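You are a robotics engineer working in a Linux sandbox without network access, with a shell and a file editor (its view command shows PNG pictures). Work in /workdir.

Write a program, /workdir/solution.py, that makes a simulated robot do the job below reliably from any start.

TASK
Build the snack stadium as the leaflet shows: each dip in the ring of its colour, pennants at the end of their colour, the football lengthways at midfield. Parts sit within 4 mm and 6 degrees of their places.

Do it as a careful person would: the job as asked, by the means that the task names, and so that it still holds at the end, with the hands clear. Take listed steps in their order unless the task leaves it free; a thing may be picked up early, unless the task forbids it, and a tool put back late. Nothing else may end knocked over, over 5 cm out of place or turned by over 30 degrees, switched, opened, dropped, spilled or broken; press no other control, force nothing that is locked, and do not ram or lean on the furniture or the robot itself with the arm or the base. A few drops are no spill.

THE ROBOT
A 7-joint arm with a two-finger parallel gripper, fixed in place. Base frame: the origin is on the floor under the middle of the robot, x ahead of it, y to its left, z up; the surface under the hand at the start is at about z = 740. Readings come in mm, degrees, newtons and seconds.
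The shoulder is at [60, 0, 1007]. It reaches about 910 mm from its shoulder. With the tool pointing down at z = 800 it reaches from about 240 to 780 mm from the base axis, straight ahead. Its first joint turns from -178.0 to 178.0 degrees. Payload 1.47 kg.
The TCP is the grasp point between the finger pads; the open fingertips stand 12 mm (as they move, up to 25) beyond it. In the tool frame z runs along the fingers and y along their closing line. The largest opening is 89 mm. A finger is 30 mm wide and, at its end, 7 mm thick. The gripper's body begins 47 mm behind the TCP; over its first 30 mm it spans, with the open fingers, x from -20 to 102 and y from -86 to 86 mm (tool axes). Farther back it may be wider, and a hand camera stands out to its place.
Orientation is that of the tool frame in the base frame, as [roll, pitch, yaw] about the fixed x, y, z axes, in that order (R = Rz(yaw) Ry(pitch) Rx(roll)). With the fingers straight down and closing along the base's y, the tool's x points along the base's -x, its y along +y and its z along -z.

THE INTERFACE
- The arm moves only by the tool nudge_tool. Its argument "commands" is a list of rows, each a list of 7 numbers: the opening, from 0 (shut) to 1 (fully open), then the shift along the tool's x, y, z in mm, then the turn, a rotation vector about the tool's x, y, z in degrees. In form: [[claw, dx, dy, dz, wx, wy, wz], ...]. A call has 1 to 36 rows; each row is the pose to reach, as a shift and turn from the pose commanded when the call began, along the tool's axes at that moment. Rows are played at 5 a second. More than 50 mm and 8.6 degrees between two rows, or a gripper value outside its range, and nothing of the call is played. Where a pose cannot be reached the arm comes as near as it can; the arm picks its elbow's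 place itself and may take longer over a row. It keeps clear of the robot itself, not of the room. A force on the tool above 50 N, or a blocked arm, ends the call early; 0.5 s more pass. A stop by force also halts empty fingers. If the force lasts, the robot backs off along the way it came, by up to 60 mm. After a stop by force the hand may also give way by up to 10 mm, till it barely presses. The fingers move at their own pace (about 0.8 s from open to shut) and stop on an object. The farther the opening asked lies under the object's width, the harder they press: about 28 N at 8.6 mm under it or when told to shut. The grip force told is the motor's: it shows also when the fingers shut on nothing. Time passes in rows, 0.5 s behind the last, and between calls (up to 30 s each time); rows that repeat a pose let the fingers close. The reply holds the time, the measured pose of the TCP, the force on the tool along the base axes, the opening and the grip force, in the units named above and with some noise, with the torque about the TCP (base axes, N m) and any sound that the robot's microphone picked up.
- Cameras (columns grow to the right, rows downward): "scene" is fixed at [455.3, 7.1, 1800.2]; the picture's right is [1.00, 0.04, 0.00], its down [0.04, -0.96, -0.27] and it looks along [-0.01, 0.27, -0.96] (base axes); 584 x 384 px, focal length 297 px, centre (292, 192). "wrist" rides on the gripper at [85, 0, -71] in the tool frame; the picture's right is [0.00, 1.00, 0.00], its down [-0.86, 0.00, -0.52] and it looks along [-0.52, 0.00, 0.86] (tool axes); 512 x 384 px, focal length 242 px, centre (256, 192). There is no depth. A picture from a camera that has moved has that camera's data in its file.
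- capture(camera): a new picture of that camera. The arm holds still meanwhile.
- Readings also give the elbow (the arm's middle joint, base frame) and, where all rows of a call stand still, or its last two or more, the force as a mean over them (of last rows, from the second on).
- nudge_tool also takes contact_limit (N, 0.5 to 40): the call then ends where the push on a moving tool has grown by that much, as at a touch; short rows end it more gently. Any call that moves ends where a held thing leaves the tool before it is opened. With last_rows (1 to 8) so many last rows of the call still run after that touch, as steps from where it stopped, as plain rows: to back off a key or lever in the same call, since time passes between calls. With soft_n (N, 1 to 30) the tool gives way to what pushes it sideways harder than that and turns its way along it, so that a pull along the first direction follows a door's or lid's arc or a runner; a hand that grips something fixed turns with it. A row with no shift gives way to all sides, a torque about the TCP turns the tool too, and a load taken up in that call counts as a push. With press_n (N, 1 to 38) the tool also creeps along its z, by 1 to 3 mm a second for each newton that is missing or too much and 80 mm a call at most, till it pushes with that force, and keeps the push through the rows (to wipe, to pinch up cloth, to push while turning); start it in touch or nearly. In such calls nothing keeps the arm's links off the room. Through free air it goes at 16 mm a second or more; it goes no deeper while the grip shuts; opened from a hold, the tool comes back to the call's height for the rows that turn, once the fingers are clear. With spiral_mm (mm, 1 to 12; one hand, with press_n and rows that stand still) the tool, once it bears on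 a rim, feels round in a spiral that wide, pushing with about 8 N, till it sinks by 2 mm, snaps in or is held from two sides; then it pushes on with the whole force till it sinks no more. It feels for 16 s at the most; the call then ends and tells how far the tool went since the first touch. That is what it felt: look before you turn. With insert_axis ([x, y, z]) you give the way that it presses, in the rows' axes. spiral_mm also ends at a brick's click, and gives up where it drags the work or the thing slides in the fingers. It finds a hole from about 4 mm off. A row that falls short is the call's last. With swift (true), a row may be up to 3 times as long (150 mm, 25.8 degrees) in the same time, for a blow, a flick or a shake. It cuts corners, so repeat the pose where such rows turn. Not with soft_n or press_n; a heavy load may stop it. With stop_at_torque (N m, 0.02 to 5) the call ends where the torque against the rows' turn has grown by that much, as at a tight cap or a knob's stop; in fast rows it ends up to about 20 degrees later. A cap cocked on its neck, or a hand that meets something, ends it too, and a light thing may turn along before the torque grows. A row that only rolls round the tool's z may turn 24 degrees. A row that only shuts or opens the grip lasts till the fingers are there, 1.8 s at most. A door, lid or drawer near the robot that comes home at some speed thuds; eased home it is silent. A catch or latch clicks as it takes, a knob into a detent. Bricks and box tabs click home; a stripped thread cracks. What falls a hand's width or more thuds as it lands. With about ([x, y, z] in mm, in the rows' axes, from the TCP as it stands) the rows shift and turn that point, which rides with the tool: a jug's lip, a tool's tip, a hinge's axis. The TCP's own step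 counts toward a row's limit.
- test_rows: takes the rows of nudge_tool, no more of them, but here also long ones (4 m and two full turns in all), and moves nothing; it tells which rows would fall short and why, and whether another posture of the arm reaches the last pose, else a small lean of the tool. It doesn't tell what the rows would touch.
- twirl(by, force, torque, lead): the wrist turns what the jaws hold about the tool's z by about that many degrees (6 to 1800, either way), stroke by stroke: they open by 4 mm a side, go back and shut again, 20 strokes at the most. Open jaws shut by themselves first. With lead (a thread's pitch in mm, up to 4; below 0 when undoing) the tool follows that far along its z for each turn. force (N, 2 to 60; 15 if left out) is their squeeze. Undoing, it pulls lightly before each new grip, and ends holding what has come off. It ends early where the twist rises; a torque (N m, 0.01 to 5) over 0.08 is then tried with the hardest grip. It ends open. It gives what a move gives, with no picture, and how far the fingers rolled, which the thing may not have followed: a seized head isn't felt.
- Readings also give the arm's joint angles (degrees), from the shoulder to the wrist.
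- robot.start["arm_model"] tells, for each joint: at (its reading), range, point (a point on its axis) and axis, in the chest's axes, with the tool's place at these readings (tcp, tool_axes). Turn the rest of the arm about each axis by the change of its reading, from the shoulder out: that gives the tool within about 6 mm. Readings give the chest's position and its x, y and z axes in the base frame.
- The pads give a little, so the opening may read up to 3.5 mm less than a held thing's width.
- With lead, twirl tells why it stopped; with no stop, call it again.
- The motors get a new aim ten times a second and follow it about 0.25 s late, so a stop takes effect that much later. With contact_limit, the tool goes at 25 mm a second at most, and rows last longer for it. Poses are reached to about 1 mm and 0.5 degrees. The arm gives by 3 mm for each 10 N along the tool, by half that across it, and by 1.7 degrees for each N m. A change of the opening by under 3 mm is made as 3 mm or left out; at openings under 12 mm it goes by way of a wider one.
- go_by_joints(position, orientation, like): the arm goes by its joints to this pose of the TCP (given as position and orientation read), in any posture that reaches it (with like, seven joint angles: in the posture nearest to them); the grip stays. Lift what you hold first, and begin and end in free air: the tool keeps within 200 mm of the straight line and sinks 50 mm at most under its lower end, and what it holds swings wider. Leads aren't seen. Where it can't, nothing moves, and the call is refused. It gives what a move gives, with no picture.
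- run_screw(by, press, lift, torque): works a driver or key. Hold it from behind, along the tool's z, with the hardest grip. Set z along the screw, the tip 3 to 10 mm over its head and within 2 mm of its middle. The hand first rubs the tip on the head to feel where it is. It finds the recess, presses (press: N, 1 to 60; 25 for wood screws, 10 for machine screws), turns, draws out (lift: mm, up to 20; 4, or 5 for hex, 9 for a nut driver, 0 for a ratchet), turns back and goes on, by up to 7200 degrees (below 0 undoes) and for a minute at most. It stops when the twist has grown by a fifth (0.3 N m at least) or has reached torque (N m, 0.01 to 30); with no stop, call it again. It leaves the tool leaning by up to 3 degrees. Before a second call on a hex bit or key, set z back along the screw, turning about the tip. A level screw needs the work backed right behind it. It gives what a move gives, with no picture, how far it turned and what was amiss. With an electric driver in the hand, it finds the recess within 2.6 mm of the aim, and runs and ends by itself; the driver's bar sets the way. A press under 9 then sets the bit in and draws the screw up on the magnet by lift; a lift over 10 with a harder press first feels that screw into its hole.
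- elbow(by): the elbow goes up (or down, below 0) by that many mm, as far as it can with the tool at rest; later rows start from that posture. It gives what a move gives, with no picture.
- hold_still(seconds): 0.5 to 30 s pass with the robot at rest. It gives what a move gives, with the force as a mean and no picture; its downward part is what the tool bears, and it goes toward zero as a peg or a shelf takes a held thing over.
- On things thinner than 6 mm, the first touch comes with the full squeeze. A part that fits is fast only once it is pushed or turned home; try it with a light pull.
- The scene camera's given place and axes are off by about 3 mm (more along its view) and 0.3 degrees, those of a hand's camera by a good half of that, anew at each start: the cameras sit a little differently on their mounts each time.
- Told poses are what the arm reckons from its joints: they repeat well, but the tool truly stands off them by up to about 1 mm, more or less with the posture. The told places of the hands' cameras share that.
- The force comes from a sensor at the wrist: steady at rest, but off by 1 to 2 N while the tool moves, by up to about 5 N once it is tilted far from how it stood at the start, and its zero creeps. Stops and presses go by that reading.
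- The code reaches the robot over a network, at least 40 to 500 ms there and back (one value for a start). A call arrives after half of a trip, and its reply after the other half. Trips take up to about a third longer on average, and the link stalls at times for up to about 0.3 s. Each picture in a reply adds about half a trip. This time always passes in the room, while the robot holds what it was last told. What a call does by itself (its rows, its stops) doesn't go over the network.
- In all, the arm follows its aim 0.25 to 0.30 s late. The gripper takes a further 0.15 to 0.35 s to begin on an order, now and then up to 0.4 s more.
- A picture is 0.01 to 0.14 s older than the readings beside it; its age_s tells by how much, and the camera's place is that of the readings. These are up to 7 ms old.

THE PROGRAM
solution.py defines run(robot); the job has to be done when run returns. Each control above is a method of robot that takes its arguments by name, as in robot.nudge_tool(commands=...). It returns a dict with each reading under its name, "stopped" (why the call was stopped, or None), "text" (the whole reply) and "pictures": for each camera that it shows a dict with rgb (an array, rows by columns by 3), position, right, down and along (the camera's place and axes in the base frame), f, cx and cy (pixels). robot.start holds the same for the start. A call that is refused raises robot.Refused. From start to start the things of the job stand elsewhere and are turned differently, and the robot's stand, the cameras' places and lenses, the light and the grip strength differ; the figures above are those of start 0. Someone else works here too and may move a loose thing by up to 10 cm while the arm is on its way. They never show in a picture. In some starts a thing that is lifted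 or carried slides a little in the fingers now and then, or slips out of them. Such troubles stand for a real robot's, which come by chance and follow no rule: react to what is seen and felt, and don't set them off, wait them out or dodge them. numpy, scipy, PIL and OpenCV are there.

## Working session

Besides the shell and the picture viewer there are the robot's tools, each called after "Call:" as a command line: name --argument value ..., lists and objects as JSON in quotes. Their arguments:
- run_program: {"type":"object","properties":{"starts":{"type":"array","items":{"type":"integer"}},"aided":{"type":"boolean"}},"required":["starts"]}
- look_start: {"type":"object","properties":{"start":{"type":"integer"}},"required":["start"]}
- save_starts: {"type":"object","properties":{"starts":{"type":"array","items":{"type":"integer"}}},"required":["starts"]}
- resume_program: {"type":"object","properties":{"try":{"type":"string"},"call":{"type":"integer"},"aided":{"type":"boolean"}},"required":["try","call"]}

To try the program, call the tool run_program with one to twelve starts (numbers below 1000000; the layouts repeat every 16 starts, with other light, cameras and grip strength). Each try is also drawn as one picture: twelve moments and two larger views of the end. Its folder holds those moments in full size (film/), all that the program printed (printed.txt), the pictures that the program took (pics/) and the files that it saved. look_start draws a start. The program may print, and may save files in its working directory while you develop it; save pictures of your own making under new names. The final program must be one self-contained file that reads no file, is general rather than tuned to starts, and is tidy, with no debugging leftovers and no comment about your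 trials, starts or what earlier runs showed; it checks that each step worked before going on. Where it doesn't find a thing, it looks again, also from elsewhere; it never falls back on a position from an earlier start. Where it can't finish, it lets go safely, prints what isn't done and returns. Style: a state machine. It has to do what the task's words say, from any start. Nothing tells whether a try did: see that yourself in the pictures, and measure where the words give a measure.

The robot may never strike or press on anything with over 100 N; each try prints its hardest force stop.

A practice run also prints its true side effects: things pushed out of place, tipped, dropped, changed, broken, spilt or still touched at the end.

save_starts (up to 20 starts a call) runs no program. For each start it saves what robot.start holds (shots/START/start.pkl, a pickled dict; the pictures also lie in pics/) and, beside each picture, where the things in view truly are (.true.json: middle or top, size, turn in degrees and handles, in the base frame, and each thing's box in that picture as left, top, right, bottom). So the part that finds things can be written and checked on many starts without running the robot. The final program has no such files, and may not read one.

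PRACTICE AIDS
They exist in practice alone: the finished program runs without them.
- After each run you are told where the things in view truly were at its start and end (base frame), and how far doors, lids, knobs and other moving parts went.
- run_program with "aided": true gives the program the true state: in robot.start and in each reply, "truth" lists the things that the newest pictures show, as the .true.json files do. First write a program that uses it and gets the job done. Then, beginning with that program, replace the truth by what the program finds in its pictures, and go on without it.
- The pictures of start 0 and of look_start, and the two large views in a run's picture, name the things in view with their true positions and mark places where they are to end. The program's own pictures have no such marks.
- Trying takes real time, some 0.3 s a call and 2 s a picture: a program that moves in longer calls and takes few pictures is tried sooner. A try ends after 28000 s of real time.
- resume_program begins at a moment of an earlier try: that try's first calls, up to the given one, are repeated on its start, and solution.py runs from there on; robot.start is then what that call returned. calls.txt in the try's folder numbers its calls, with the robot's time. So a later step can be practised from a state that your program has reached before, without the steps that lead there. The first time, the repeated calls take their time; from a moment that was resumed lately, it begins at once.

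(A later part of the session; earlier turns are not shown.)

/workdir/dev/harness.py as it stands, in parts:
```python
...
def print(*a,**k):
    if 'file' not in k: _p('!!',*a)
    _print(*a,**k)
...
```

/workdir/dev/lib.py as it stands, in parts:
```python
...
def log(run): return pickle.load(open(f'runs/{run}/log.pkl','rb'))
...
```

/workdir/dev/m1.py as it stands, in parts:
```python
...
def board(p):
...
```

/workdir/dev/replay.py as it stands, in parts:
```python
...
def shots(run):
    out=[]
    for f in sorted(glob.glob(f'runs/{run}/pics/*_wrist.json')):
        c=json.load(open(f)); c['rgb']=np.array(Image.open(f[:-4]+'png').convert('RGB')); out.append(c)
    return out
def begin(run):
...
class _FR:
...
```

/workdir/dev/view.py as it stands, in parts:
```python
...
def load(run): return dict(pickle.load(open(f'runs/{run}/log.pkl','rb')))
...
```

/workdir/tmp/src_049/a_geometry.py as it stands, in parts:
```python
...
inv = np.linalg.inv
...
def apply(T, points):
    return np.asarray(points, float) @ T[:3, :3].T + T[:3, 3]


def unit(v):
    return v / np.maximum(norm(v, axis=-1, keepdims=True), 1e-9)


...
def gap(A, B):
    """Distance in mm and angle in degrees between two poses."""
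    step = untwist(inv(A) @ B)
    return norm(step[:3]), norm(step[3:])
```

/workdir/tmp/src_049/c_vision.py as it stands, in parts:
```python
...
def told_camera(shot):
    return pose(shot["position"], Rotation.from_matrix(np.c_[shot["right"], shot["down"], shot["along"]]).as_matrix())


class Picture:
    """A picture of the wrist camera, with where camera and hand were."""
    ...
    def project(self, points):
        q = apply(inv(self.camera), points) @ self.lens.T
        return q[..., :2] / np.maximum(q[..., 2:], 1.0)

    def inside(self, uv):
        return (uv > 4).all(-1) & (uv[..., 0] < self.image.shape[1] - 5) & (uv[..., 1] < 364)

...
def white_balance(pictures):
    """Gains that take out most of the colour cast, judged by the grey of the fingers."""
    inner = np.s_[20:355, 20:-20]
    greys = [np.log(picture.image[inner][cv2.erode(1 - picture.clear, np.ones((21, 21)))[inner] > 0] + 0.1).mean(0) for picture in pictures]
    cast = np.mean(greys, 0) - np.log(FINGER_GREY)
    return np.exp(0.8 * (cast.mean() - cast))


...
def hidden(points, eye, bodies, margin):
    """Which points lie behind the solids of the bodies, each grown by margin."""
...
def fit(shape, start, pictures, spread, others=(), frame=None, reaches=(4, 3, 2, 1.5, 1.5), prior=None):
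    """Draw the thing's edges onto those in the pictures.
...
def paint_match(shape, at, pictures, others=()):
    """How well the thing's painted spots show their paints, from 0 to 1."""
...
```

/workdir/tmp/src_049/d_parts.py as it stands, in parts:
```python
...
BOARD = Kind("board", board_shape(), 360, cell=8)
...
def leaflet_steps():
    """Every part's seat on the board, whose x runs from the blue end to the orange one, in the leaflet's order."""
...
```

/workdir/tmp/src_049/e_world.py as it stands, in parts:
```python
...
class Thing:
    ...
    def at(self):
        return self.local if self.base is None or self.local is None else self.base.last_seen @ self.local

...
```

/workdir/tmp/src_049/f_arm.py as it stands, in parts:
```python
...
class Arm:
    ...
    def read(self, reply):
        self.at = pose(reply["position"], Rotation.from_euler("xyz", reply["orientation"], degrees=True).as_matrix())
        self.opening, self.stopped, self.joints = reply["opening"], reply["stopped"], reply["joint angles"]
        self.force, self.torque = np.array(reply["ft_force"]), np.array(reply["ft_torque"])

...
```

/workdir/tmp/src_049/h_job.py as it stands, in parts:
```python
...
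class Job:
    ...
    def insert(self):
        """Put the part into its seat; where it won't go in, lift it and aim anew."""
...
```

View /workdir/runs/050_start66/film.png

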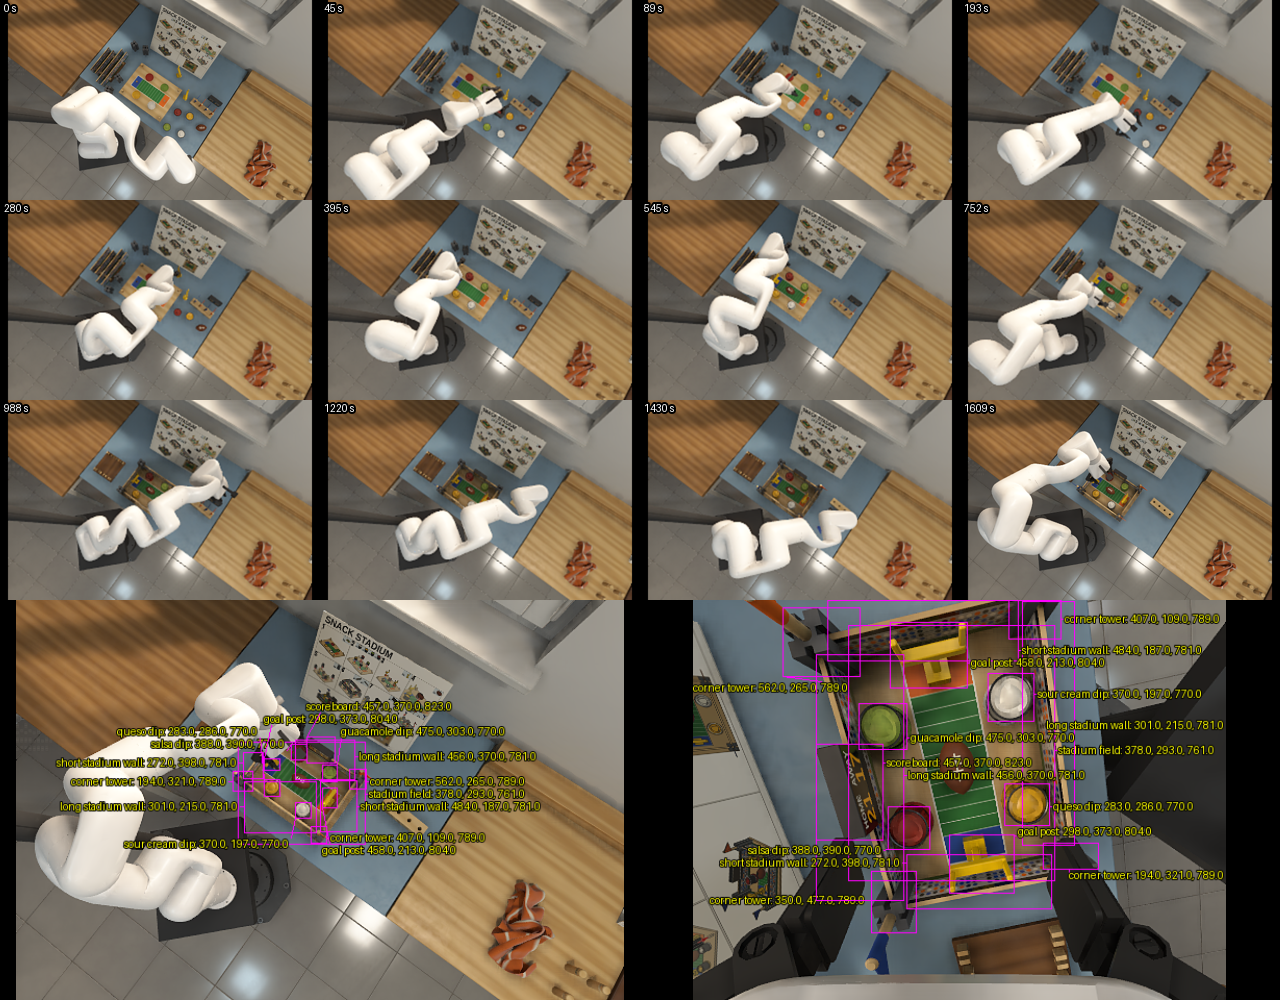

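```bash
cd /workdir; cat runs/050_start58/pics/575_wrist.json; echo; cat dev/replay.py | head -50; tail -12 runs/050_start58/calls.txt | cut -c1-200
```

```text
{"position": [325.3, 408.4, 1081.6], "right": [0.4293, 0.9032, 0.002], "down": [0.8856, -0.4214, 0.1952], "along": [0.1772, -0.082, -0.9808], "f": 242.2, "cx": 256.0, "cy": 192.0, "age_s": 0.046}
import sys,glob,json; sys.path.insert(0,'dev')
from lib import *
from PIL import Image
def shots(run):
    out=[]
    for f in sorted(glob.glob(f'runs/{run}/pics/*_wrist.json')):
        c=json.load(open(f)); c['rgb']=np.array(Image.open(f[:-4]+'png').convert('RGB')); out.append(c)
    return out
def begin(run):
    S=shots(run); st=pickle.load(open('shots/0/start.pkl','rb')); j=Job(_FR(st))
    sc=told_camera(json.load(open(f'runs/{run}/pics/000_scene.json'))); middle=apply(sc,(0,0,(NOMINAL_TABLE-sc[2,3])/sc[2,2]))
    W=World(leaflet_steps(),middle); told=j.arm.told_mount
    def P(c,mount=np.eye(4)):
        tool=told_camera(c)@inv(told); return Picture(c,tool@told@mount,tool,89,G[0])
    G=[np.ones(3)]; G[0]=white_balance([P(c) for c in S[1:12]]); print(run,'gains',G[0]); pics=[P(c) for c in S[1:12]]
    W.find([t for t in W.lost() if t.kind in (BOARD,LEAFLET)],pics,W.middle,600)
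    cal=[P(c) for c in S[12:17]]; fits=[W.measure(W.board,W.measure(W.board,W.board.at,[p],(5,5,5,1,1,2))[0].at,[p],(5,5,5,1,1,2))[0] for p in cal]
    mount,W.ground=calibrate(cal,fits); W.board.put(W.ground)
    return W,[P(c,mount) for c in S[1:17]],[P(c,mount) for c in S[17:28]]
class _FR:
    Refused=Exception
    def __init__(s,st): s.start=st
if __name__=='__main__':
    W,a,b=begin(sys.argv[1])
    m=World.measure
    def mm(self,thing,start,*k,**kw):
        f,p=m(self,thing,start,*k,**kw)
        if thing.kind in WALLS: print('   ',thing.kind.name,start[:2,3].round(),round(bearing(start[:3,0])),'->',f.at[:2,3].round(),round(bearing(f.at[:3,0])),'s%.2f p%.2f n%d'%(f.support,p,f.count))
        return f,p
    World.measure=mm
    for pics in (a,b):
        for t in W.things:
            if t.at is not None and t.base is None and W.confirm(t,pics) is False: print('gone',t.kind.name); t.lose()
        W.find(W.lost(),pics,W.middle,600); print([(t.kind.name,None if t.at is None else t.at[:2,3].round()) for t in W.things if t.kind in WALLS or t.at is None])
513 1003.7 s nudge_tool
514 1003.8 s capture
515 1003.9 s test_rows
516 1008.1 s nudge_tool
517 1008.2 s capture
518 1008.3 s test_rows
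519 1012.9 s nudge_tool
520 1013.0 s capture
521 1013.1 s test_rows
522 1017.3 s nudge_tool
523 1017.4 s capture
524 1021.6 s nudge_tool
```

View /workdir/tmp/o.png

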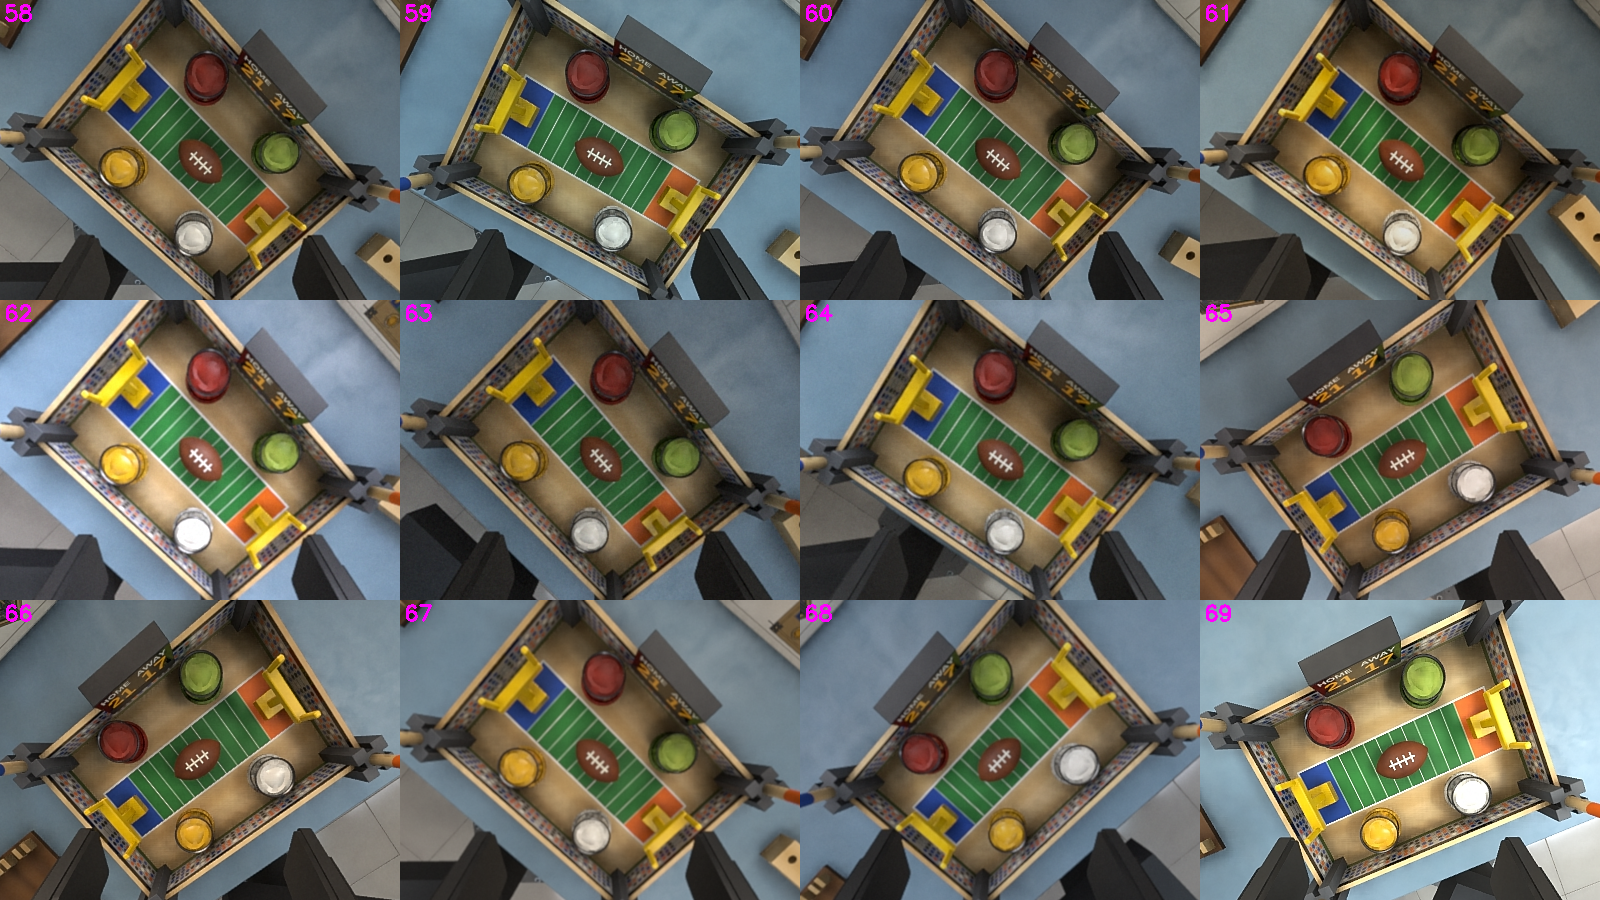

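```bash
cd /workdir; cat > dev/final_check.py <<'E'
"""Offline: measure football and pennants in a run's last pictures, and cut the pennants out."""
import sys,glob,json; sys.path.insert(0,'dev')
from replay import *
rows=[]
for r in sorted(glob.glob('runs/'+sys.argv[1]+'*'),key=lambda r:int(r.split('start')[1])):
    run=r.split('/')[1]; S=shots(run); st=pickle.load(open('shots/0/start.pkl','rb')); told=Job(FR(st)).arm.told_mount if 'FR' in globals() else None
    W,a,b=begin(run)
    import replay; told=Job(replay._FR(st)).arm.told_mount
    mount=inv(told_camera(S[1]))@a[0].camera
    gains=white_balance([Picture(c,told_camera(c),told_camera(c)@inv(told),89,np.ones(3)) for c in S[1:12]])
    last=sorted(glob.glob(r+'/pics/*_wrist.json'),key=lambda f:int(f.split('/')[-1].split('_')[0]))
    pics=[]
    for f in last[-4:]:
        c=json.load(open(f)); c['rgb']=np.array(Image.open(f[:-4]+'png').convert('RGB'))
        pics.append((Picture(c,told_camera(c)@mount,told_camera(c)@inv(told),89,gains),c['rgb']))
    P=[p for p,_ in pics]; slots=leaflet_steps()
    B=W.board.at
    bodies=[(s.kind.shape,B@s.seat) for s in slots]
    B=fit(BOARD.shape,B,P,(3,3,1,.3,.3,2),bodies).at
    out=[];tiles=[]
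    for i,s in enumerate(slots):
        if s.step in(4,8):
            seat=B@s.seat; others=[(t.kind.shape,B@t.seat) for t in slots if t is not s]
            f=fit(s.kind.shape,seat,P,(4,4,4,2,2,8) if s.step==8 else (4,4,1,.5,.5,8),others,seat@s.kind.shape.middle,(5,4,3,2,1.5,1.5))
            d,ang=gap(seat@s.kind.shape.middle,f.at@s.kind.shape.middle)
            out.append('%s %.1fmm %.1fdeg s%.2f p%.2f'%(s.kind.name[:4],d,ang,f.support,paint_match(s.kind.shape,f.at,P,others)))
            if s.step==8:
                def merit(p):
                    uv=p[0].project(apply(seat,s.kind.shape.corners[::3])); 
                    return p[0].inside(uv).mean()+0.3*abs(unit(p[0].eye-seat[:3,3])@seat[:3,1])-hidden(apply(seat,s.kind.shape.corners[::3]),p[0].eye,p[0].fingers,0).mean()
                p,rgb=max(pics,key=merit); u,v=p.project(apply(seat,(12,0,45))).round().astype(int)
                t=np.pad(rgb,((200,200),(200,200),(0,0)))[v+130:v+270,u+130:u+270,::-1].copy(); 
                if not tiles: cv2.putText(t,run.split('start')[1],(2,16),0,.6,(255,0,255),2)
                tiles.append(t)
    print(run,' | '.join(out),flush=True); rows.append(np.hstack(tiles))
while len(rows)%2: rows.append(0*rows[0])
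cv2.imwrite('tmp/o.png',np.vstack([np.hstack([rows[i],np.full((140,12,3),255,np.uint8),rows[i+1]]) for i in range(0,len(rows),2)]))
E
sed -i "s/; told=Job(FR(st)).arm.told_mount if 'FR' in globals() else None//" dev/final_check.py; time python dev/final_check.py 050 2>&1 | grep -v gains
```

```text
050_start58 foot 2.2mm 0.1deg s0.97 p0.92 | blue 3.3mm 0.5deg s0.83 p0.86 | oran 2.5mm 0.3deg s0.88 p0.85 | oran 2.8mm 0.8deg s0.79 p0.73 | blue 2.6mm 1.1deg s0.76 p0.82
050_start59 foot 2.0mm 0.5deg s0.98 p0.92 | blue 0.5mm 0.4deg s0.89 p0.81 | oran 1.0mm 0.5deg s0.89 p0.83 | oran 1.3mm 0.9deg s0.79 p0.82 | blue 1.7mm 0.6deg s0.82 p0.86
050_start60 foot 2.2mm 0.4deg s0.98 p0.92 | blue 1.0mm 0.5deg s0.83 p0.79 | oran 0.7mm 0.7deg s0.90 p0.80 | oran 0.8mm 0.6deg s0.84 p0.80 | blue 1.8mm 0.3deg s0.79 p0.74
050_start61 foot 1.5mm 0.2deg s0.93 p0.79 | blue 1.9mm 0.5deg s0.85 p0.69 | oran 2.2mm 0.3deg s0.86 p0.77 | oran 3.4mm 0.8deg s0.77 p0.78 | blue 1.9mm 0.5deg s0.79 p0.70
050_start62 foot 1.9mm 0.5deg s0.90 p0.73 | blue 3.7mm 0.4deg s0.76 p0.70 | oran 3.1mm 0.3deg s0.76 p0.75 | oran 3.0mm 1.5deg s0.76 p0.64 | blue 3.1mm 0.4deg s0.74 p0.53
050_start63 foot 1.6mm 0.6deg s0.92 p0.89 | blue 3.9mm 0.6deg s0.86 p0.83 | oran 1.7mm 0.6deg s0.75 p0.84 | oran 4.0mm 0.8deg s0.75 p0.82 | blue 3.0mm 2.2deg s0.80 p0.79
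050_start64 foot 1.3mm 0.5deg s0.93 p0.84 | blue 2.0mm 0.5deg s0.74 p0.72 | oran 4.2mm 0.4deg s0.71 p0.80 | oran 3.9mm 0.9deg s0.74 p0.87 | blue 5.2mm 2.6deg s0.71 p0.79
050_start65 foot 2.1mm 0.7deg s0.96 p0.91 | blue 2.5mm 0.8deg s0.84 p0.87 | oran 1.7mm 0.7deg s0.83 p0.84 | oran 1.4mm 1.0deg s0.80 p0.75 | blue 1.4mm 0.5deg s0.77 p0.85
050_start66 foot 1.2mm 0.0deg s0.97 p0.95 | blue 1.7mm 0.5deg s0.85 p0.79 | oran 1.2mm 1.6deg s0.88 p0.78 | oran 1.7mm 0.8deg s0.79 p0.71 | blue 1.0mm 0.5deg s0.75 p0.68
050_start67 foot 1.5mm 0.2deg s0.95 p0.91 | blue 3.9mm 0.6deg s0.74 p0.79 | oran 2.8mm 0.4deg s0.76 p0.81 | oran 2.4mm 1.0deg s0.78 p0.80 | blue 2.8mm 0.6deg s0.77 p0.86
050_start68 foot 1.2mm 0.6deg s0.96 p0.88 | blue 2.6mm 0.5deg s0.73 p0.74 | oran 3.3mm 1.1deg s0.82 p0.85 | oran 2.9mm 0.6deg s0.75 p0.82 | blue 3.2mm 0.9deg s0.79 p0.78
050_start69 foot 2.1mm 0.2deg s0.98 p0.87 | blue 2.0mm 0.1deg s0.88 p0.83 | oran 1.9mm 0.4deg s0.87 p0.65 | oran 1.2mm 0.3deg s0.87 p0.65 | blue 2.2mm 2.9deg s0.89 p0.84
real	1m34.351s
user	1m27.386s
sys	0m1.062s
```

```bash
cd /workdir; python - <<'E'
t=open('dev/final_check.py').read()
t=t.replace("if s.step in(4,8):","if s.step in(4,5,8):")
t=t.replace("out.append('%s %.1fmm %.1fdeg s%.2f p%.2f'%(s.kind.name[:4],d,ang,f.support,paint_match(s.kind.shape,f.at,P,others)))",
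"out.append('%s %s %.1f'%(s.kind.name[:2],np.array2string(B[:3,:3].T@((f.at-seat)@s.kind.shape.middle)[:3,3],precision=1,suppress_small=True,floatmode='fixed'),ang))")
t=t.replace("print(run,' | '.join(out),flush=True)","print(run,out[0],'\\n   ',' '.join(out[1:5]),'\\n   ',' '.join(out[5:]),flush=True)")
open('dev/final_check2.py','w').write(t)
E
python dev/final_check2.py 050 2>&1 | grep -v gains
```

```text
050_start58 fo [2.0 0.3 1.0] 0.1 
    to [ 0.4 -0.0  0.4] 0.2 to [-0.2  0.1  0.1] 0.8 to [ 0.2 -0.1  0.3] 0.3 to [ 0.0 -0.2  0.2] 0.4 
    bl [ 1.1 -0.5  3.1] 0.5 or [-1.2  0.2  2.2] 0.3 or [-0.4  0.4  2.7] 0.8 bl [0.6 0.4 2.5] 1.1
050_start59 fo [-1.9  0.0  0.5] 0.5 
    to [-0.4  0.2 -1.1] 0.5 to [-0.4 -0.1 -0.4] 0.2 to [ 0.4 -0.5 -0.7] 0.4 to [-0.1 -0.0 -0.2] 2.0 
    bl [0.0 0.2 0.4] 0.4 or [-0.3  0.0  1.0] 0.5 or [ 0.6 -1.1 -0.1] 0.9 bl [0.5 0.3 1.6] 0.6
050_start60 fo [2.1 0.5 0.4] 0.4 
    to [ 0.1  0.1 -0.3] 0.3 to [ 0.3  0.1 -0.7] 1.0 to [ 0.6 -0.3 -0.6] 0.4 to [ 0.0 -0.0  0.3] 2.1 
    bl [0.3 0.6 0.7] 0.5 or [0.0 0.4 0.6] 0.7 or [ 0.3 -0.3  0.7] 0.6 bl [0.5 0.0 1.7] 0.3
050_start61 fo [0.9 0.9 0.8] 0.2 
    to [-0.5  0.2 -0.2] 0.6 to [ 0.7  0.7 -0.6] 1.0 to [ 0.6 -0.2  0.4] 0.6 to [-0.5 -0.5 -0.3] 0.3 
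    bl [-0.4  0.0  1.8] 0.5 or [0.8 1.4 1.5] 0.3 or [0.1 0.7 3.3] 0.8 bl [-0.4 -0.3  1.8] 0.5
050_start62 fo [1.3 0.9 1.1] 0.5 
    to [-0.6  0.3  0.7] 0.7 to [0.9 0.2 0.5] 0.4 to [ 0.8 -0.7  0.4] 0.4 to [-1.0 -0.4  0.5] 1.2 
    bl [ 0.4 -0.3  3.6] 0.4 or [0.3 0.0 3.1] 0.3 or [ 0.5 -0.6  2.9] 1.5 bl [-1.0 -0.1  3.0] 0.4
050_start63 fo [1.2 0.9 0.7] 0.6 
    to [0.1 0.2 0.5] 0.3 to [ 0.6  0.4 -0.0] 0.5 to [ 0.8 -0.4  0.3] 0.3 to [-0.4 -0.3  0.3] 2.2 
    bl [1.5 0.0 3.6] 0.6 or [0.4 0.1 1.7] 0.6 or [-0.9  0.5  3.9] 0.8 bl [0.4 0.3 2.9] 2.2
050_start64 fo [1.2 0.1 0.6] 0.5 
    to [-0.6  0.4 -0.0] 0.4 to [0.6 0.7 0.2] 0.3 to [ 0.6 -0.4  0.2] 2.3 to [-0.9 -0.5  0.0] 0.2 
    bl [-1.0  0.5  1.7] 0.5 or [-1.4  0.3  4.0] 0.4 or [-0.6  0.6  3.9] 0.9 bl [0.8 1.5 4.9] 2.6
050_start65 fo [1.9 0.0 0.9] 0.7 
    to [-0.2  0.3  0.2] 0.5 to [ 0.7  0.3 -0.3] 0.4 to [ 0.4 -0.4 -0.1] 0.4 to [-0.3 -0.2 -0.0] 2.5 
    bl [-0.1  0.5  2.5] 0.8 or [0.6 0.5 1.4] 0.7 or [-0.1 -0.3  1.4] 1.0 bl [-0.9 -0.4  1.0] 0.5
050_start66 fo [-1.1  0.4  0.4] 0.0 
    to [ 0.2 -0.2 -0.2] 0.3 to [ 0.1  0.4 -0.6] 0.3 to [ 0.7 -0.4 -0.5] 0.5 to [ 0.1 -0.1  0.0] 0.2 
    bl [ 0.9 -0.4  1.4] 0.5 or [ 0.2  1.2 -0.3] 1.6 or [ 0.1 -0.2  1.7] 0.8 bl [-0.4 -0.5  0.8] 0.5
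050_start67 fo [1.2 0.5 0.7] 0.2 
    to [-0.8  0.7  0.3] 0.4 to [ 1.2  0.9 -0.1] 0.8 to [ 1.4 -0.3  0.0] 0.1 to [-1.0 -0.7  0.1] 1.1 
    bl [0.1 0.3 3.9] 0.6 or [1.3 1.7 1.7] 0.4 or [ 1.0 -0.3  2.1] 1.0 bl [-1.7 -1.5  1.5] 0.6
050_start68 fo [-0.7  0.4  0.9] 0.6 
    to [-0.6  0.6  0.3] 0.5 to [0.7 0.2 0.9] 0.5 to [ 1.5 -0.8  0.4] 0.7 to [-0.6 -0.6  0.4] 1.2 
    bl [-1.7  1.1  1.7] 0.5 or [0.4 0.5 3.2] 1.1 or [ 1.7 -1.2  2.1] 0.6 bl [-0.6 -0.1  3.2] 0.9
050_start69 fo [2.0 0.4 0.5] 0.2 
    to [ 0.5 -0.4 -0.0] 0.3 to [ 0.0 -0.2 -0.2] 0.5 to [ 0.1  0.1 -0.2] 1.0 to [ 0.7  0.1 -0.0] 0.1 
    bl [ 0.8 -1.0  1.6] 0.1 or [-0.5 -0.5  1.7] 0.4 or [-0.7  0.2  1.0] 0.3 bl [1.4 0.3 1.7] 2.9
```

View /workdir/tmp/o.png

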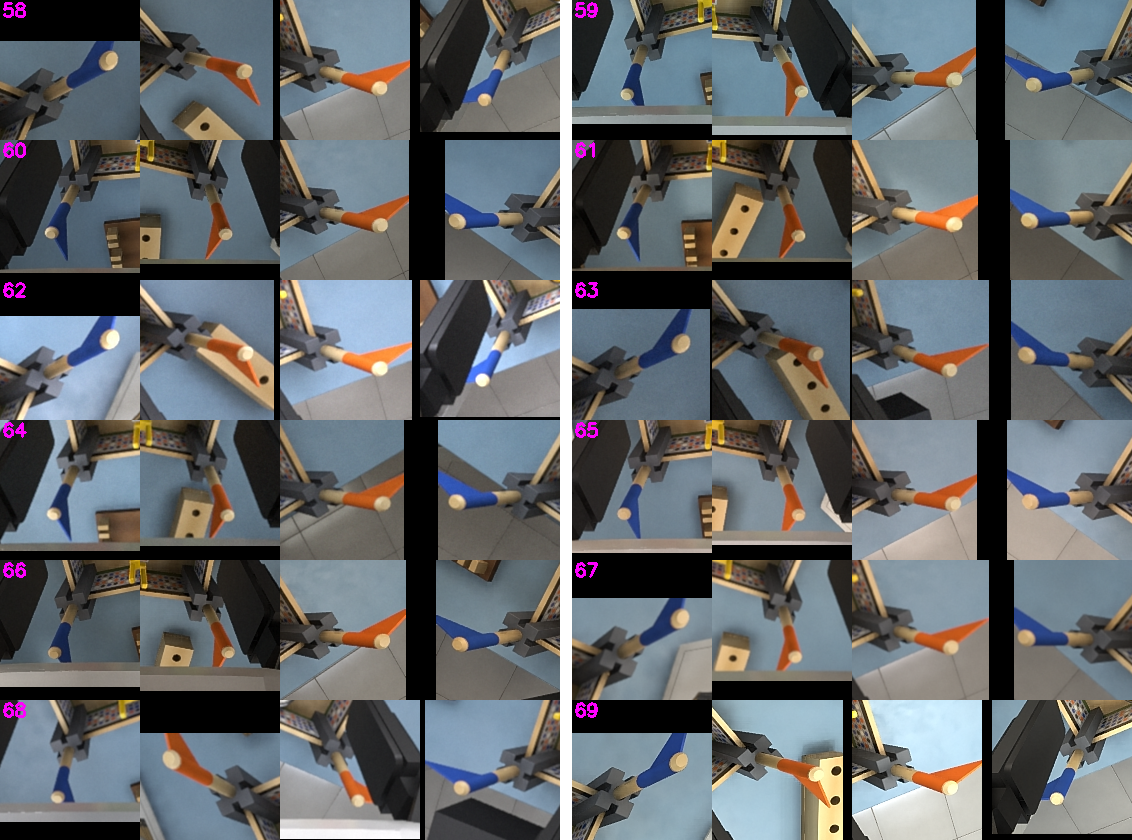

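```bash
cd /workdir; cat dev/harness.py; cat dev/resume.py; cat tmp/stop3.py; ls runs/049_start48; python - <<'E'
import pickle
L=pickle.load(open('runs/049_start48/log.pkl','rb'))
print(type(L),len(L)); e=L[-3]; print(type(e), e.keys() if isinstance(e,dict) else [type(x) for x in e])
E
```

```text
# ---- development harness
import pickle as _pk, time as _tm, traceback as _tb
np.set_printoptions(precision=2, suppress=True, linewidth=200)
_LOG=[]; _ST={'state':'','job':None,'t':0}; _out=open('debug.txt','w')
def _p(*a): print('%6.1f'%_ST['t'],*a,file=_out,flush=True)
class _R:
    def __init__(s,r): s.r=r; s.start=r.start; s.Refused=r.Refused; s.n=0
    def __getattr__(s,name):
        def call(**kw):
            a=getattr(s.r,name)(**kw); s.n+=1; _ST['t']=a.get('time',_ST['t']); j=_ST['job']
            if name=='capture':
                c=a['pictures'][kw['camera']]
                _LOG.append(dict(kind='pic',n=s.n,t=_ST['t'],state=_ST['state'],shot=dict(c,rgb=cv2.imencode('.png',c['rgb'])[1]),truth=a.get('truth'),pos=j.arm.at[:3,3],opening=j.arm.opening,gains=j.arm.gains,mount=j.arm.mount,told=j.arm.told_mount,held=j.held,table=j.world.table,
                    cur=j.world.things.index(j.plan.thing) if j.plan else None,things=[(t.kind.name,t.at,t.slot is not None) for t in j.world.things]))
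                _p('   pic',len(_LOG)-1,'call',s.n)
            elif name=='test_rows':
                if a.get('would fall short'): _p('   test:',a['text'][:200])
            elif name=='nudge_tool':
                extra=[l for l in a['text'].split('\n') if l.split(':')[0] not in('time','position','orientation','ft_force','ft_torque','opening','grasp_force','joint angles','elbow','chest position','chest axes','mean force',"joints allow a turn about the tool's z of")]
                if _ST['state'] in('insert','grasp','release','set_down') or extra:
                    e=''
                    if j.held is not None and _ST['state'] in('insert','set_down'):
                        T=pose(a['position'],Rotation.from_euler('xyz',a['orientation'],degrees=True).as_matrix()); e=untwist(inv(j.target())@T@j.held)
                        e=str(e)+' F%s M%s'%(j.target()[:3,:3].T@a['ft_force'],j.target()[:3,:3].T@a['ft_torque'])
                    else: e='z%.1f F%s M%s'%(a['position'][2],a['ft_force'],a['ft_torque'])
                    _p('   c%d'%s.n,len(kw['commands']),''.join(k[:2]+str(round(v,1)) for k,v in kw.items() if k not in('commands','insert_axis')),e,'w%.1f g%.0f'%(a['opening'],a['grasp_force']),' | '.join(extra).replace('the force on the tool changed by as much as was asked; the commanded pose now lies on the row\'s line, as far along as the tool got','TOUCH')[:250])
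            return a
        return call
import copy as _cp, os as _os
_SN={}
def _snap(j,name):
    W=j.world; pl=j.plan; ix=W.things.index
    if j.arm.robot.n not in _SN or name not in('finish',): _SN[j.arm.robot.n]=dict(state=name,aim=j.arm.aim,claw=j.arm.claw,gains=j.arm.gains,mount=j.arm.mount,told=j.arm.told_mount,shoulder=j.arm.shoulder,ground=W.ground,middle=W.middle,
      things=[(None if t.base is None else ix(t.base),t.local,t.last_seen,None if t.slot is None else j.slots.index(t.slot)) for t in W.things],
      plan=None if pl is None else (ix(pl.thing),j.slots.index(pl.slot),(pl.grip.tool,pl.grip.width,pl.grip.cost),vars(pl.pick),vars(pl.place),pl.grip.makeshift,pl.rest),unsure=[t.unsure for t in W.things],footprints=W.footprints,held=j.held,source=j.source,calibrated=j.calibrated,rack=[T for _,T in W.rack])
def _restore(robot,d):
    st=dict(robot.start); st.update(d['start']); robot=_R(robot); robot.start=dict(d['start'],**{k:v for k,v in robot.start.items() if k not in('pictures','arm_model')}); robot.n=d['n']
    j=Job(robot); W=j.world; j.arm.aim,j.arm.claw,j.arm.mount,j.arm.told_mount,j.arm.shoulder=d['aim'],d['claw'],d['mount'],d['told'],d['shoulder']; W.ground,W.middle=d['ground'],d['middle']
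    for t,(b,l,s,k) in zip(W.things,d['things']): t.base,t.local,t.last_seen,t.slot=None if b is None else W.things[b],l,s,None if k is None else j.slots[k]
    if d['plan']: a,b,g,p,q,m,r=(*d['plan'],False,None)[:7]; j.plan=Plan(0,W.things[a],j.slots[b],Grip(*g,m),Stance(**p),Stance(**q),r)
    for t,u in zip(W.things,d.get('unsure',[])): t.unsure=u
    j.arm.gains=d.get('gains',np.ones(3))
    W.footprints=d.get('footprints') or d['feet']
    W.rack=[(RACK_BAY,T) for T in d.get('rack',[])]; j.held,j.source,j.calibrated,j.surveys=d['held'],d['source'],d['calibrated'],1; _ST['job']=j
    return j
_STOP=lambda j,name: False
def _wrap(name):
    f=getattr(Job,name)
    def g(self):
        _snap(self,name)
        if _STOP(self,name): return State.END
        _ST['state']=name; _ST['job']=self; t0=_tm.process_time(); _p(name.upper(),'call',self.arm.robot.n,*([np.round(self.arm.joints).astype(int)] if name in('choose','unwind','release') else []))
        try: r=f(self)
        except (Interrupted,self.arm.robot.Refused): raise
        except Exception: _p('!! CRASH',_tb.format_exc()); raise
        pl=self.plan
        if name=='choose' and r is State.APPROACH:
            _p('  ',pl.slot,'cost %.1f grip %.1f pick %.1f place %.1f open %d/%d'%(pl.cost,pl.grip.cost,pl.pick.cost,pl.place.cost,pl.pick.opening,pl.place.opening),'at',pl.grip.tool[:3,3],'w',round(pl.grip.width),'REST %s u%s'%(pl.rest[:3,3].round(),pl.rest[:3,2]) if pl.rest is not None else '','back',pl.pick.back,pl.place.back,'pick',self.arm.polar(self.pick_pose()).round(),'place',self.arm.polar(self.target()@pl.grip.tool).round(),'cpu %.1f'%(_tm.process_time()-t0))
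        if name in('survey','search','locate'): _p('   lost',[t.kind.name for t in self.world.lost()],'cpu %.1f'%(_tm.process_time()-t0))
        if name=='calibrate': _p('   mount',untwist(self.arm.mount),'table',self.world.table,'gains',self.arm.gains)
        if name=='verify' and pl.thing.at is not None: _p('   placed',pl.thing.kind.name,untwist(inv(self.world.board.at@pl.slot.seat@pl.place.turned)@pl.thing.at),'OK' if pl.thing.slot else 'BAD')
        if name=='inspect':
            for t in self.world.things:
                if t.slot: _p('   final',t.kind.name,np.round(self.misplacement(t,t.slot),1))
        return r
    setattr(Job,name,g)
for _s in State:
    if _s is not State.END: _wrap(_s.name.lower())
_measure=World.measure
def _m(self,thing,start,*a,**k):
    f,p=_measure(self,thing,start,*a,**k); j=_ST['job']
    if _ST['state'] not in('survey','locate') and (f.count>=25 and f.support<.45 or _ST['state'] in('verify','align','inspect','search') or j.plan and thing is j.plan.thing): _p('     fit',thing.kind.name,'s%.2f p%.2f n%d'%(f.support,p,f.count),untwist(inv(start)@f.at))
    return f,p
World.measure=_m
_mh=Job.measure_held
def _h(self,picture):
    k=self.plan.thing.kind; h=self.held; r=_mh(self,picture); f=fit(k.shape,picture.tool@h,[picture],(1,.6,1,.2,.5,k.wobble),frame=picture.tool,reaches=(3,2,1.5,1.5)); _p('     held s%.2f n%d'%(f.support,f.count),untwist(inv(picture.tool)@f.at@inv(h)),'SLID %s'%untwist(inv(h)@self.held) if max(gap(h,self.held))>.01 else ''); return r
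Job.measure_held=_h
_hunt=World.hunt
def _hu(self,thing,pictures,point,spread,guess=None):
    t0=_tm.process_time(); T=_hunt(self,thing,pictures,point,spread,guess)
    _p('     hunt',thing.kind.name,spread,'pics',len(pictures),None if T is None else '%s u%s marks %s'%((T@thing.shape.middle)[:3,3].round(1),T[:3,2],np.round([mark_match(thing.shape,T@w,pictures,self.bodies(thing)) for w in thing.kind.twins[:2]],2)),'cpu %.0f'%(_tm.process_time()-t0),[(np.round(q['centre'],1).tolist(),q.get('tilt')) for q in (_LOG[-1]['truth'] or []) if T is not None and norm(q['centre']-(T@thing.shape.middle)[:3,3])<25]); return T
World.hunt=_hu
_print=print
def print(*a,**k):
    if 'file' not in k: _p('!!',*a)
    _print(*a,**k)
def run(robot):
    try:
        if '_RESUME' in globals(): j=_restore(robot,_RESUME); _go(j,State[_RESUME['state'].upper()])
        else: Job(_R(robot)).work()
    except Exception: print(_tb.format_exc())
    finally: _pk.dump(_LOG,open('log.pkl','wb')); _pk.dump(_SN,open('snaps.pkl','wb'))
def _go(j,state): j.work(state)
"""usage: resume.py RUN CALL [extra.py]: builds solution.py that carries on from that snapshot"""
import sys,pickle,base64,zlib,re; sys.path.insert(0,'dev'); import build, numpy as np
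run,n=sys.argv[1],int(sys.argv[2]); d=pickle.load(open(f'runs/{run}/snaps.pkl','rb'))[n]
s=pickle.load(open('shots/0/start.pkl','rb'))
s={k:v for k,v in s.items() if k!='truth'}
for c in s['pictures'].values(): c['rgb']=np.zeros_like(c['rgb'])
from lib import feet
if not d.get('footprints'): d['feet']=feet(run)
d['start']=s; d['n']=n
t=build.text()+'\n\n'+open('dev/harness.py').read()+'\nimport base64,zlib\n_RESUME=_pk.loads(zlib.decompress(base64.b64decode(%r)))\n'%base64.b64encode(zlib.compress(pickle.dumps(d)))
for f in sys.argv[3:]: t+='\n'+open(f).read()
open('solution.py','w').write(t); compile(t,'solution.py','exec'); print('resume',d['state'],n)
_STOP=lambda j,name: _ST['t']>3600
calls.txt
debug.txt
film
film.png
log.pkl
pics
printed.txt
snaps.pkl
solution.py
<class 'list'> 152
<class 'dict'> dict_keys(['kind', 'n', 't', 'state', 'shot', 'truth', 'pos', 'opening', 'gains', 'mount', 'told', 'held', 'table', 'cur', 'things'])
```

```bash
cd /workdir; python - <<'E'
import pickle,glob,numpy as np
for r in sorted(glob.glob('runs/04[89]_*')):
    L=pickle.load(open(r+'/log.pkl','rb'))
    field=[q for e in L for q in (e['truth'] or []) if 'field' in q.get('name','')][-1]
    seen={}
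    for e in L:
        if e['state'] in('verify','inspect','approach','align'):
            for q in e['truth'] or []:
                if 'pennant' in q['name'] and 'holder' not in q['name'] or 'football' in q['name']:
                    c=np.array(q['centre'])-field['centre']; a=np.radians(field['yaw'] if 'yaw' in field else field.get('turn',0))
                    x,y=c[0]*np.cos(a)+c[1]*np.sin(a),-c[0]*np.sin(a)+c[1]*np.cos(a)
                    if abs(x)<190 and abs(y)<125 and (q['centre'][2]<860): seen[(q['name'][:8],np.sign(x) if 'pen' in q['name'] else 0,np.sign(y) if 'pen' in q['name'] else 0)]=(round(x,1),round(y,1),q['centre'][2])
    if r.endswith('36'): print(field)
    print(r[5:],[(k[0],*map(float,v)) for k,v in seen.items()])
E
```

```text
{'name': 'stadium field', 'centre': [427.0, -68.0, 761.0], 'size': [340.0, 260.0, 42.0], 'yaw': -89.0, 'tilt': 0, 'foot_top_z': [740.0, 782.0]}
048_start36 [('blue pen', -171.9, -110.0, 847.0)]
048_start39 []
048_start40 [('blue pen', -171.7, -114.2, 847.0)]
048_start41 [('blue pen', -172.0, -111.0, 847.0)]
048_start42 []
048_start43 []
048_start44 []
048_start45 []
049_start46 []
049_start47 []
049_start48 []
049_start49 []
049_start50 []
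049_start51 [('blue pen', -172.5, -110.3, 847.0), ('orange p', 172.5, -114.6, 847.0), ('blue pen', -171.8, 109.6, 847.0)]
049_start52 [('blue pen', -172.9, -110.0, 847.0)]
049_start53 [('blue pen', -172.5, -110.3, 847.0)]
049_start54 []
049_start55 []
049_start56 []
049_start57 []
```

```bash
cd /workdir; cat > tmp/probe.py <<'E'
import numpy as np
from scipy.spatial.transform import Rotation
def run(robot):
    r=robot.capture(camera='wrist'); seen={}
    def note(r):
        for q in r['truth']: seen[(q['name'],tuple(q['centre']))]=q
    note(r); field=next(q for q in r['truth'] if 'field' in q['name'])
    p=robot.start['position'] if 'position' in robot.start else r['position']
    R=Rotation.from_euler('xyz',robot.start['orientation'],degrees=True).as_matrix()
    up=R.T@np.array([0,0,1.0]); h=1080-p[2]
    robot.nudge_tool(commands=[[1,*(up*h*k/6).tolist(),0,0,0] for k in range(1,7)])
    c=np.array(field['centre']); az=np.degrees(np.arctan2(c[1],c[0]-60)); rad=np.hypot(c[0]-60,c[1])
    for da,dr in ((25,20),(45,20),(60,20),(0,20),(-25,20),(-45,20),(-60,20)):
        a=np.radians(az+da)
        try:
            robot.go_by_joints(position=[60+(rad+dr)*np.cos(a),(rad+dr)*np.sin(a),1050.0],orientation=[180.0,0.0,float(az+da)],like=[float(az+da),-15,0,115,0,80,0])
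            note(robot.capture(camera='wrist'))
        except robot.Refused as e: print('refused',da)
    T=[np.array(q['centre']) for q in seen.values() if 'tower' in q['name']]
    a=np.radians(field['yaw']); M=np.array([[np.cos(a),np.sin(a)],[-np.sin(a),np.cos(a)]])
    loc=[M@(t-c)[:2] for t in T]
    a+=np.mean([np.arctan2(l[1],l[0])-np.arctan2(110*np.sign(l[1]),150*np.sign(l[0])) for l in loc]); M=np.array([[np.cos(a),np.sin(a)],[-np.sin(a),np.cos(a)]])
    for q in seen.values():
        if 'pennant' in q['name'] and 'holder' not in q['name'] or 'football' in q['name']:
            print(q['name'],'on board',(M@(np.array(q['centre'])-c)[:2]).round(1),'z',q['centre'][2],'yaw',round((q['yaw']-np.degrees(a)+180)%360-180,1),'tilt',q.get('tilt'),q['size'])
E
cmp solution.py tmp/clean_050.py && cp tmp/probe.py solution.py; tail -2 runs/050_start64/calls.txt; tail -1 runs/050_start63/calls.txt
```

```text
524 1044.8 s capture
525 1050.1 s nudge_tool
526 1259.8 s nudge_tool
```

Call:
resume_program --try "050_start64" --call 525 --aided true

```text
start 64: the program ran to its end; ended at 1065 s after 16 calls; force stops 0; side effects: none; picture: runs/051_start64/film.png
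truly, at the start (base frame, mm): stadium field middle [363.0, 322.0, 761.0], turned -45.0 degrees; corner tower middle [128.0, 437.0, 778.0], turned -80.0 degrees; corner tower middle [226.0, 529.0, 778.0], turned -32.0 degrees; corner tower middle [502.0, 532.0, 778.0], turned 21.0 degrees; corner tower middle [356.0, 610.0, 778.0], turned -23.0 degrees; long stadium wall middle [174.0, 572.0, 777.0], turned 41.0 degrees; long stadium wall middle [148.0, 602.0, 777.0], turned 41.0 degrees; short stadium wall middle [121.0, 632.0, 777.0], turned 41.0 degrees; short stadium wall middle [95.0, 662.0, 777.0], turned 41.0 degrees; salsa dip middle [512.0, 170.0, 758.0], turned -45.0 degrees; guacamole dip middle [463.0, 105.0, 758.0], turned -74.0 degrees; queso dip middle [604.0, 77.0, 758.0], turned -42.0 degrees; sour cream dip middle [508.0, 19.0, 758.0], turned -41.0 degrees; goal post middle [765.0, 302.0, 792.0], turned -16.0 degrees; goal post middle [617.0, 332.0, 792.0], turned -180.0 degrees; scoreboard middle [617.0, 151.0, 767.0], turned 131.0 degrees
truly, at the end (base frame, mm): stadium field middle [363.0, 322.0, 761.0], turned -45.0 degrees; corner tower middle [334.0, 506.0, 789.0], turned -134.0 degrees; corner tower middle [547.0, 295.0, 789.0], turned -45.0 degrees; corner tower middle [179.0, 349.0, 789.0], turned 46.0 degrees; corner tower middle [393.0, 139.0, 789.0], turned -43.0 degrees; long stadium wall middle [285.0, 244.0, 781.0], turned 135.0 degrees; long stadium wall middle [441.0, 400.0, 781.0], turned 136.0 degrees; short stadium wall middle [469.0, 217.0, 781.0], turned 45.0 degrees; short stadium wall middle [256.0, 427.0, 781.0], turned 45.0 degrees; salsa dip middle [372.0, 419.0, 770.0], turned 43.0 degrees; guacamole dip middle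 [460.0, 333.0, 770.0], turned -125.0 degrees; queso dip middle [267.0, 313.0, 770.0], turned -31.0 degrees; sour cream dip middle [356.0, 226.0, 770.0], turned -17.0 degrees; goal post middle [282.0, 401.0, 804.0], turned -45.0 degrees; goal post middle [444.0, 243.0, 804.0], turned 136.0 degrees; scoreboard middle [440.0, 400.0, 823.0], turned 135.0 degrees
```

Call:
resume_program --try "050_start63" --call 526 --aided true

```text
start 63: the program ran to its end; ended at 1282 s after 16 calls; force stops 0; side effects: none; picture: runs/052_start63/film.png
truly, at the start (base frame, mm): stadium field middle [425.0, 90.0, 761.0], turned -90.0 degrees; corner tower middle [626.0, 303.0, 778.0], turned -103.0 degrees; corner tower middle [310.0, 331.0, 778.0], turned -12.0 degrees; corner tower middle [447.0, 311.0, 778.0], turned -86.0 degrees; corner tower middle [616.0, 189.0, 778.0], turned 162.0 degrees; long stadium wall middle [484.0, 385.0, 777.0], turned 1.0 degrees; long stadium wall middle [484.0, 425.0, 777.0], turned 1.0 degrees; short stadium wall middle [483.0, 465.0, 777.0], turned 1.0 degrees; short stadium wall middle [482.0, 505.0, 777.0], turned 1.0 degrees; salsa dip middle [408.0, -150.0, 758.0], turned -163.0 degrees; guacamole dip middle [289.0, -141.0, 758.0], turned -73.0 degrees; queso dip middle [385.0, -235.0, 758.0], turned -76.0 degrees; sour cream dip middle [277.0, -262.0, 758.0], turned -92.0 degrees; goal post middle [253.0, 21.0, 792.0], turned 159.0 degrees; goal post middle [642.0, 27.0, 792.0], turned 118.0 degrees; scoreboard middle [496.0, -158.0, 767.0], turned -93.0 degrees
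truly, at the end (base frame, mm): stadium field middle [425.0, 90.0, 761.0], turned -90.0 degrees; corner tower middle [315.0, 240.0, 789.0], turned -92.0 degrees; corner tower middle [535.0, -60.0, 789.0], turned -90.0 degrees; corner tower middle [315.0, -60.0, 789.0], turned -90.0 degrees; corner tower middle [535.0, 240.0, 789.0], turned 180.0 degrees; long stadium wall middle [314.0, 89.0, 781.0], turned 90.0 degrees; long stadium wall middle [534.0, 89.0, 781.0], turned 90.0 degrees; short stadium wall middle [424.0, -60.0, 781.0], turned 0.0 degrees; short stadium wall middle [424.0, 239.0, 781.0], turned 0.0 degrees; salsa dip middle [499.0, 151.0, 770.0], turned -125.0 degrees; guacamole dip middle [500.0, 27.0, 770.0], turned -35.0 degrees; queso dip middle [351.0, 152.0, 770.0], turned 11.0 degrees; sour cream dip middle [352.0, 28.0, 770.0], turned -38.0 degrees; goal post middle [425.0, 202.0, 804.0], turned 90.0 degrees; goal post middle [425.0, -23.0, 804.0], turned 90.0 degrees; scoreboard middle [534.0, 91.0, 823.0], turned -90.0 degrees
```

```bash
cd /workdir; cp tmp/clean_050.py solution.py; cat runs/051_start64/printed.txt; echo; cat runs/052_start63/printed.txt
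```

```text
(no output)
```

```bash
cd /workdir; ls runs/051_start64 runs/051_start64/pics | tail -40; tail -18 runs/051_start64/calls.txt; python - <<'E'
import glob,cv2,numpy as np,pickle
fs=sorted(glob.glob('runs/051_start64/pics/*_wrist.png'),key=lambda f:int(f.split('/')[-1].split('_')[0]))[-8:]
t=[cv2.resize(cv2.imread(f),(384,288)) for f in fs]
while len(t)<8: t.append(0*t[0])
cv2.imwrite('tmp/o.png',np.vstack([np.hstack(t[:4]),np.hstack(t[4:])]))
L=pickle.load(open('runs/049_start51/log.pkl','rb'))
for e in L[-40:]:
    print(e['n'],e['state'],len(e['truth']),[(q['name'],q['centre'],q['yaw'],q.get('tilt')) for q in e['truth'] if ('penn' in q['name'] and q['centre'][2]>830) or 'footb' in q['name']])
E
```

```text
runs/051_start64:
calls.txt
film
film.png
pics
printed.txt
solution.py

runs/051_start64/pics:
579_wrist.json
579_wrist.png
582_wrist.json
582_wrist.png
584_wrist.json
584_wrist.png
586_wrist.json
586_wrist.png
588_wrist.json
588_wrist.png
590_wrist.json
590_wrist.png
593_wrist.json
593_wrist.png
595_wrist.json
595_wrist.png
524 1044.8 s capture
525 1050.1 s nudge_tool
526 1050.2 s capture
527 1052.0 s nudge_tool
528 1054.4 s go_by_joints
529 1054.5 s capture
530 1056.4 s go_by_joints
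531 1056.5 s capture
532 1057.7 s go_by_joints
533 1057.7 s capture
534 1059.7 s go_by_joints
535 1059.8 s capture
536 1062.0 s go_by_joints
537 1062.1 s capture
538 1063.4 s go_by_joints
539 1063.5 s capture
540 1064.4 s go_by_joints
541 1064.5 s capture
425 approach 16 []
428 approach 16 []
431 approach 16 []
435 align 16 []
438 align 16 []
447 verify 16 []
450 approach 16 []
453 approach 16 []
456 approach 16 []
461 align 16 []
464 align 16 []
471 verify 16 []
474 approach 16 []
477 approach 16 []
480 approach 16 []
485 align 16 [('blue pennant', [143.0, 441.0, 909.0], 135.0, 0)]
488 align 16 []
495 verify 16 []
498 approach 16 [('blue pennant', [143.0, 444.0, 847.0], 134.0, 0)]
501 approach 16 [('blue pennant', [143.0, 444.0, 847.0], 134.0, 0)]
504 approach 16 [('blue pennant', [143.0, 444.0, 847.0], 134.0, 0)]
508 align 16 [('blue pennant', [143.0, 444.0, 847.0], 134.0, 0)]
511 align 16 [('blue pennant', [143.0, 444.0, 847.0], 134.0, 0)]
518 verify 16 []
521 approach 16 [('blue pennant', [143.0, 444.0, 847.0], 134.0, 0), ('orange pennant', [384.0, 197.0, 847.0], -55.0, 0)]
524 approach 16 [('blue pennant', [143.0, 444.0, 847.0], 134.0, 0), ('orange pennant', [384.0, 197.0, 847.0], -55.0, 0)]
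527 approach 16 [('blue pennant', [143.0, 444.0, 847.0], 134.0, 0), ('orange pennant', [384.0, 197.0, 847.0], -55.0, 0)]
532 align 16 []
535 align 16 []
542 verify 16 []
545 approach 16 [('blue pennant', [143.0, 444.0, 847.0], 134.0, 0), ('orange pennant', [384.0, 197.0, 847.0], -55.0, 0), ('blue pennant', [299.0, 599.0, 847.0], 135.0, 0)]
548 approach 16 [('blue pennant', [143.0, 444.0, 847.0], 134.0, 0), ('orange pennant', [384.0, 197.0, 847.0], -55.0, 0), ('blue pennant', [299.0, 599.0, 847.0], 135.0, 0)]
551 approach 16 [('blue pennant', [143.0, 444.0, 847.0], 134.0, 0), ('orange pennant', [384.0, 197.0, 847.0], -55.0, 0), ('blue pennant', [299.0, 599.0, 847.0], 135.0, 0)]
555 align 16 []
558 align 16 []
565 verify 16 []
569 inspect 16 []
572 inspect 16 []
575 inspect 16 []
578 inspect 16 []
```

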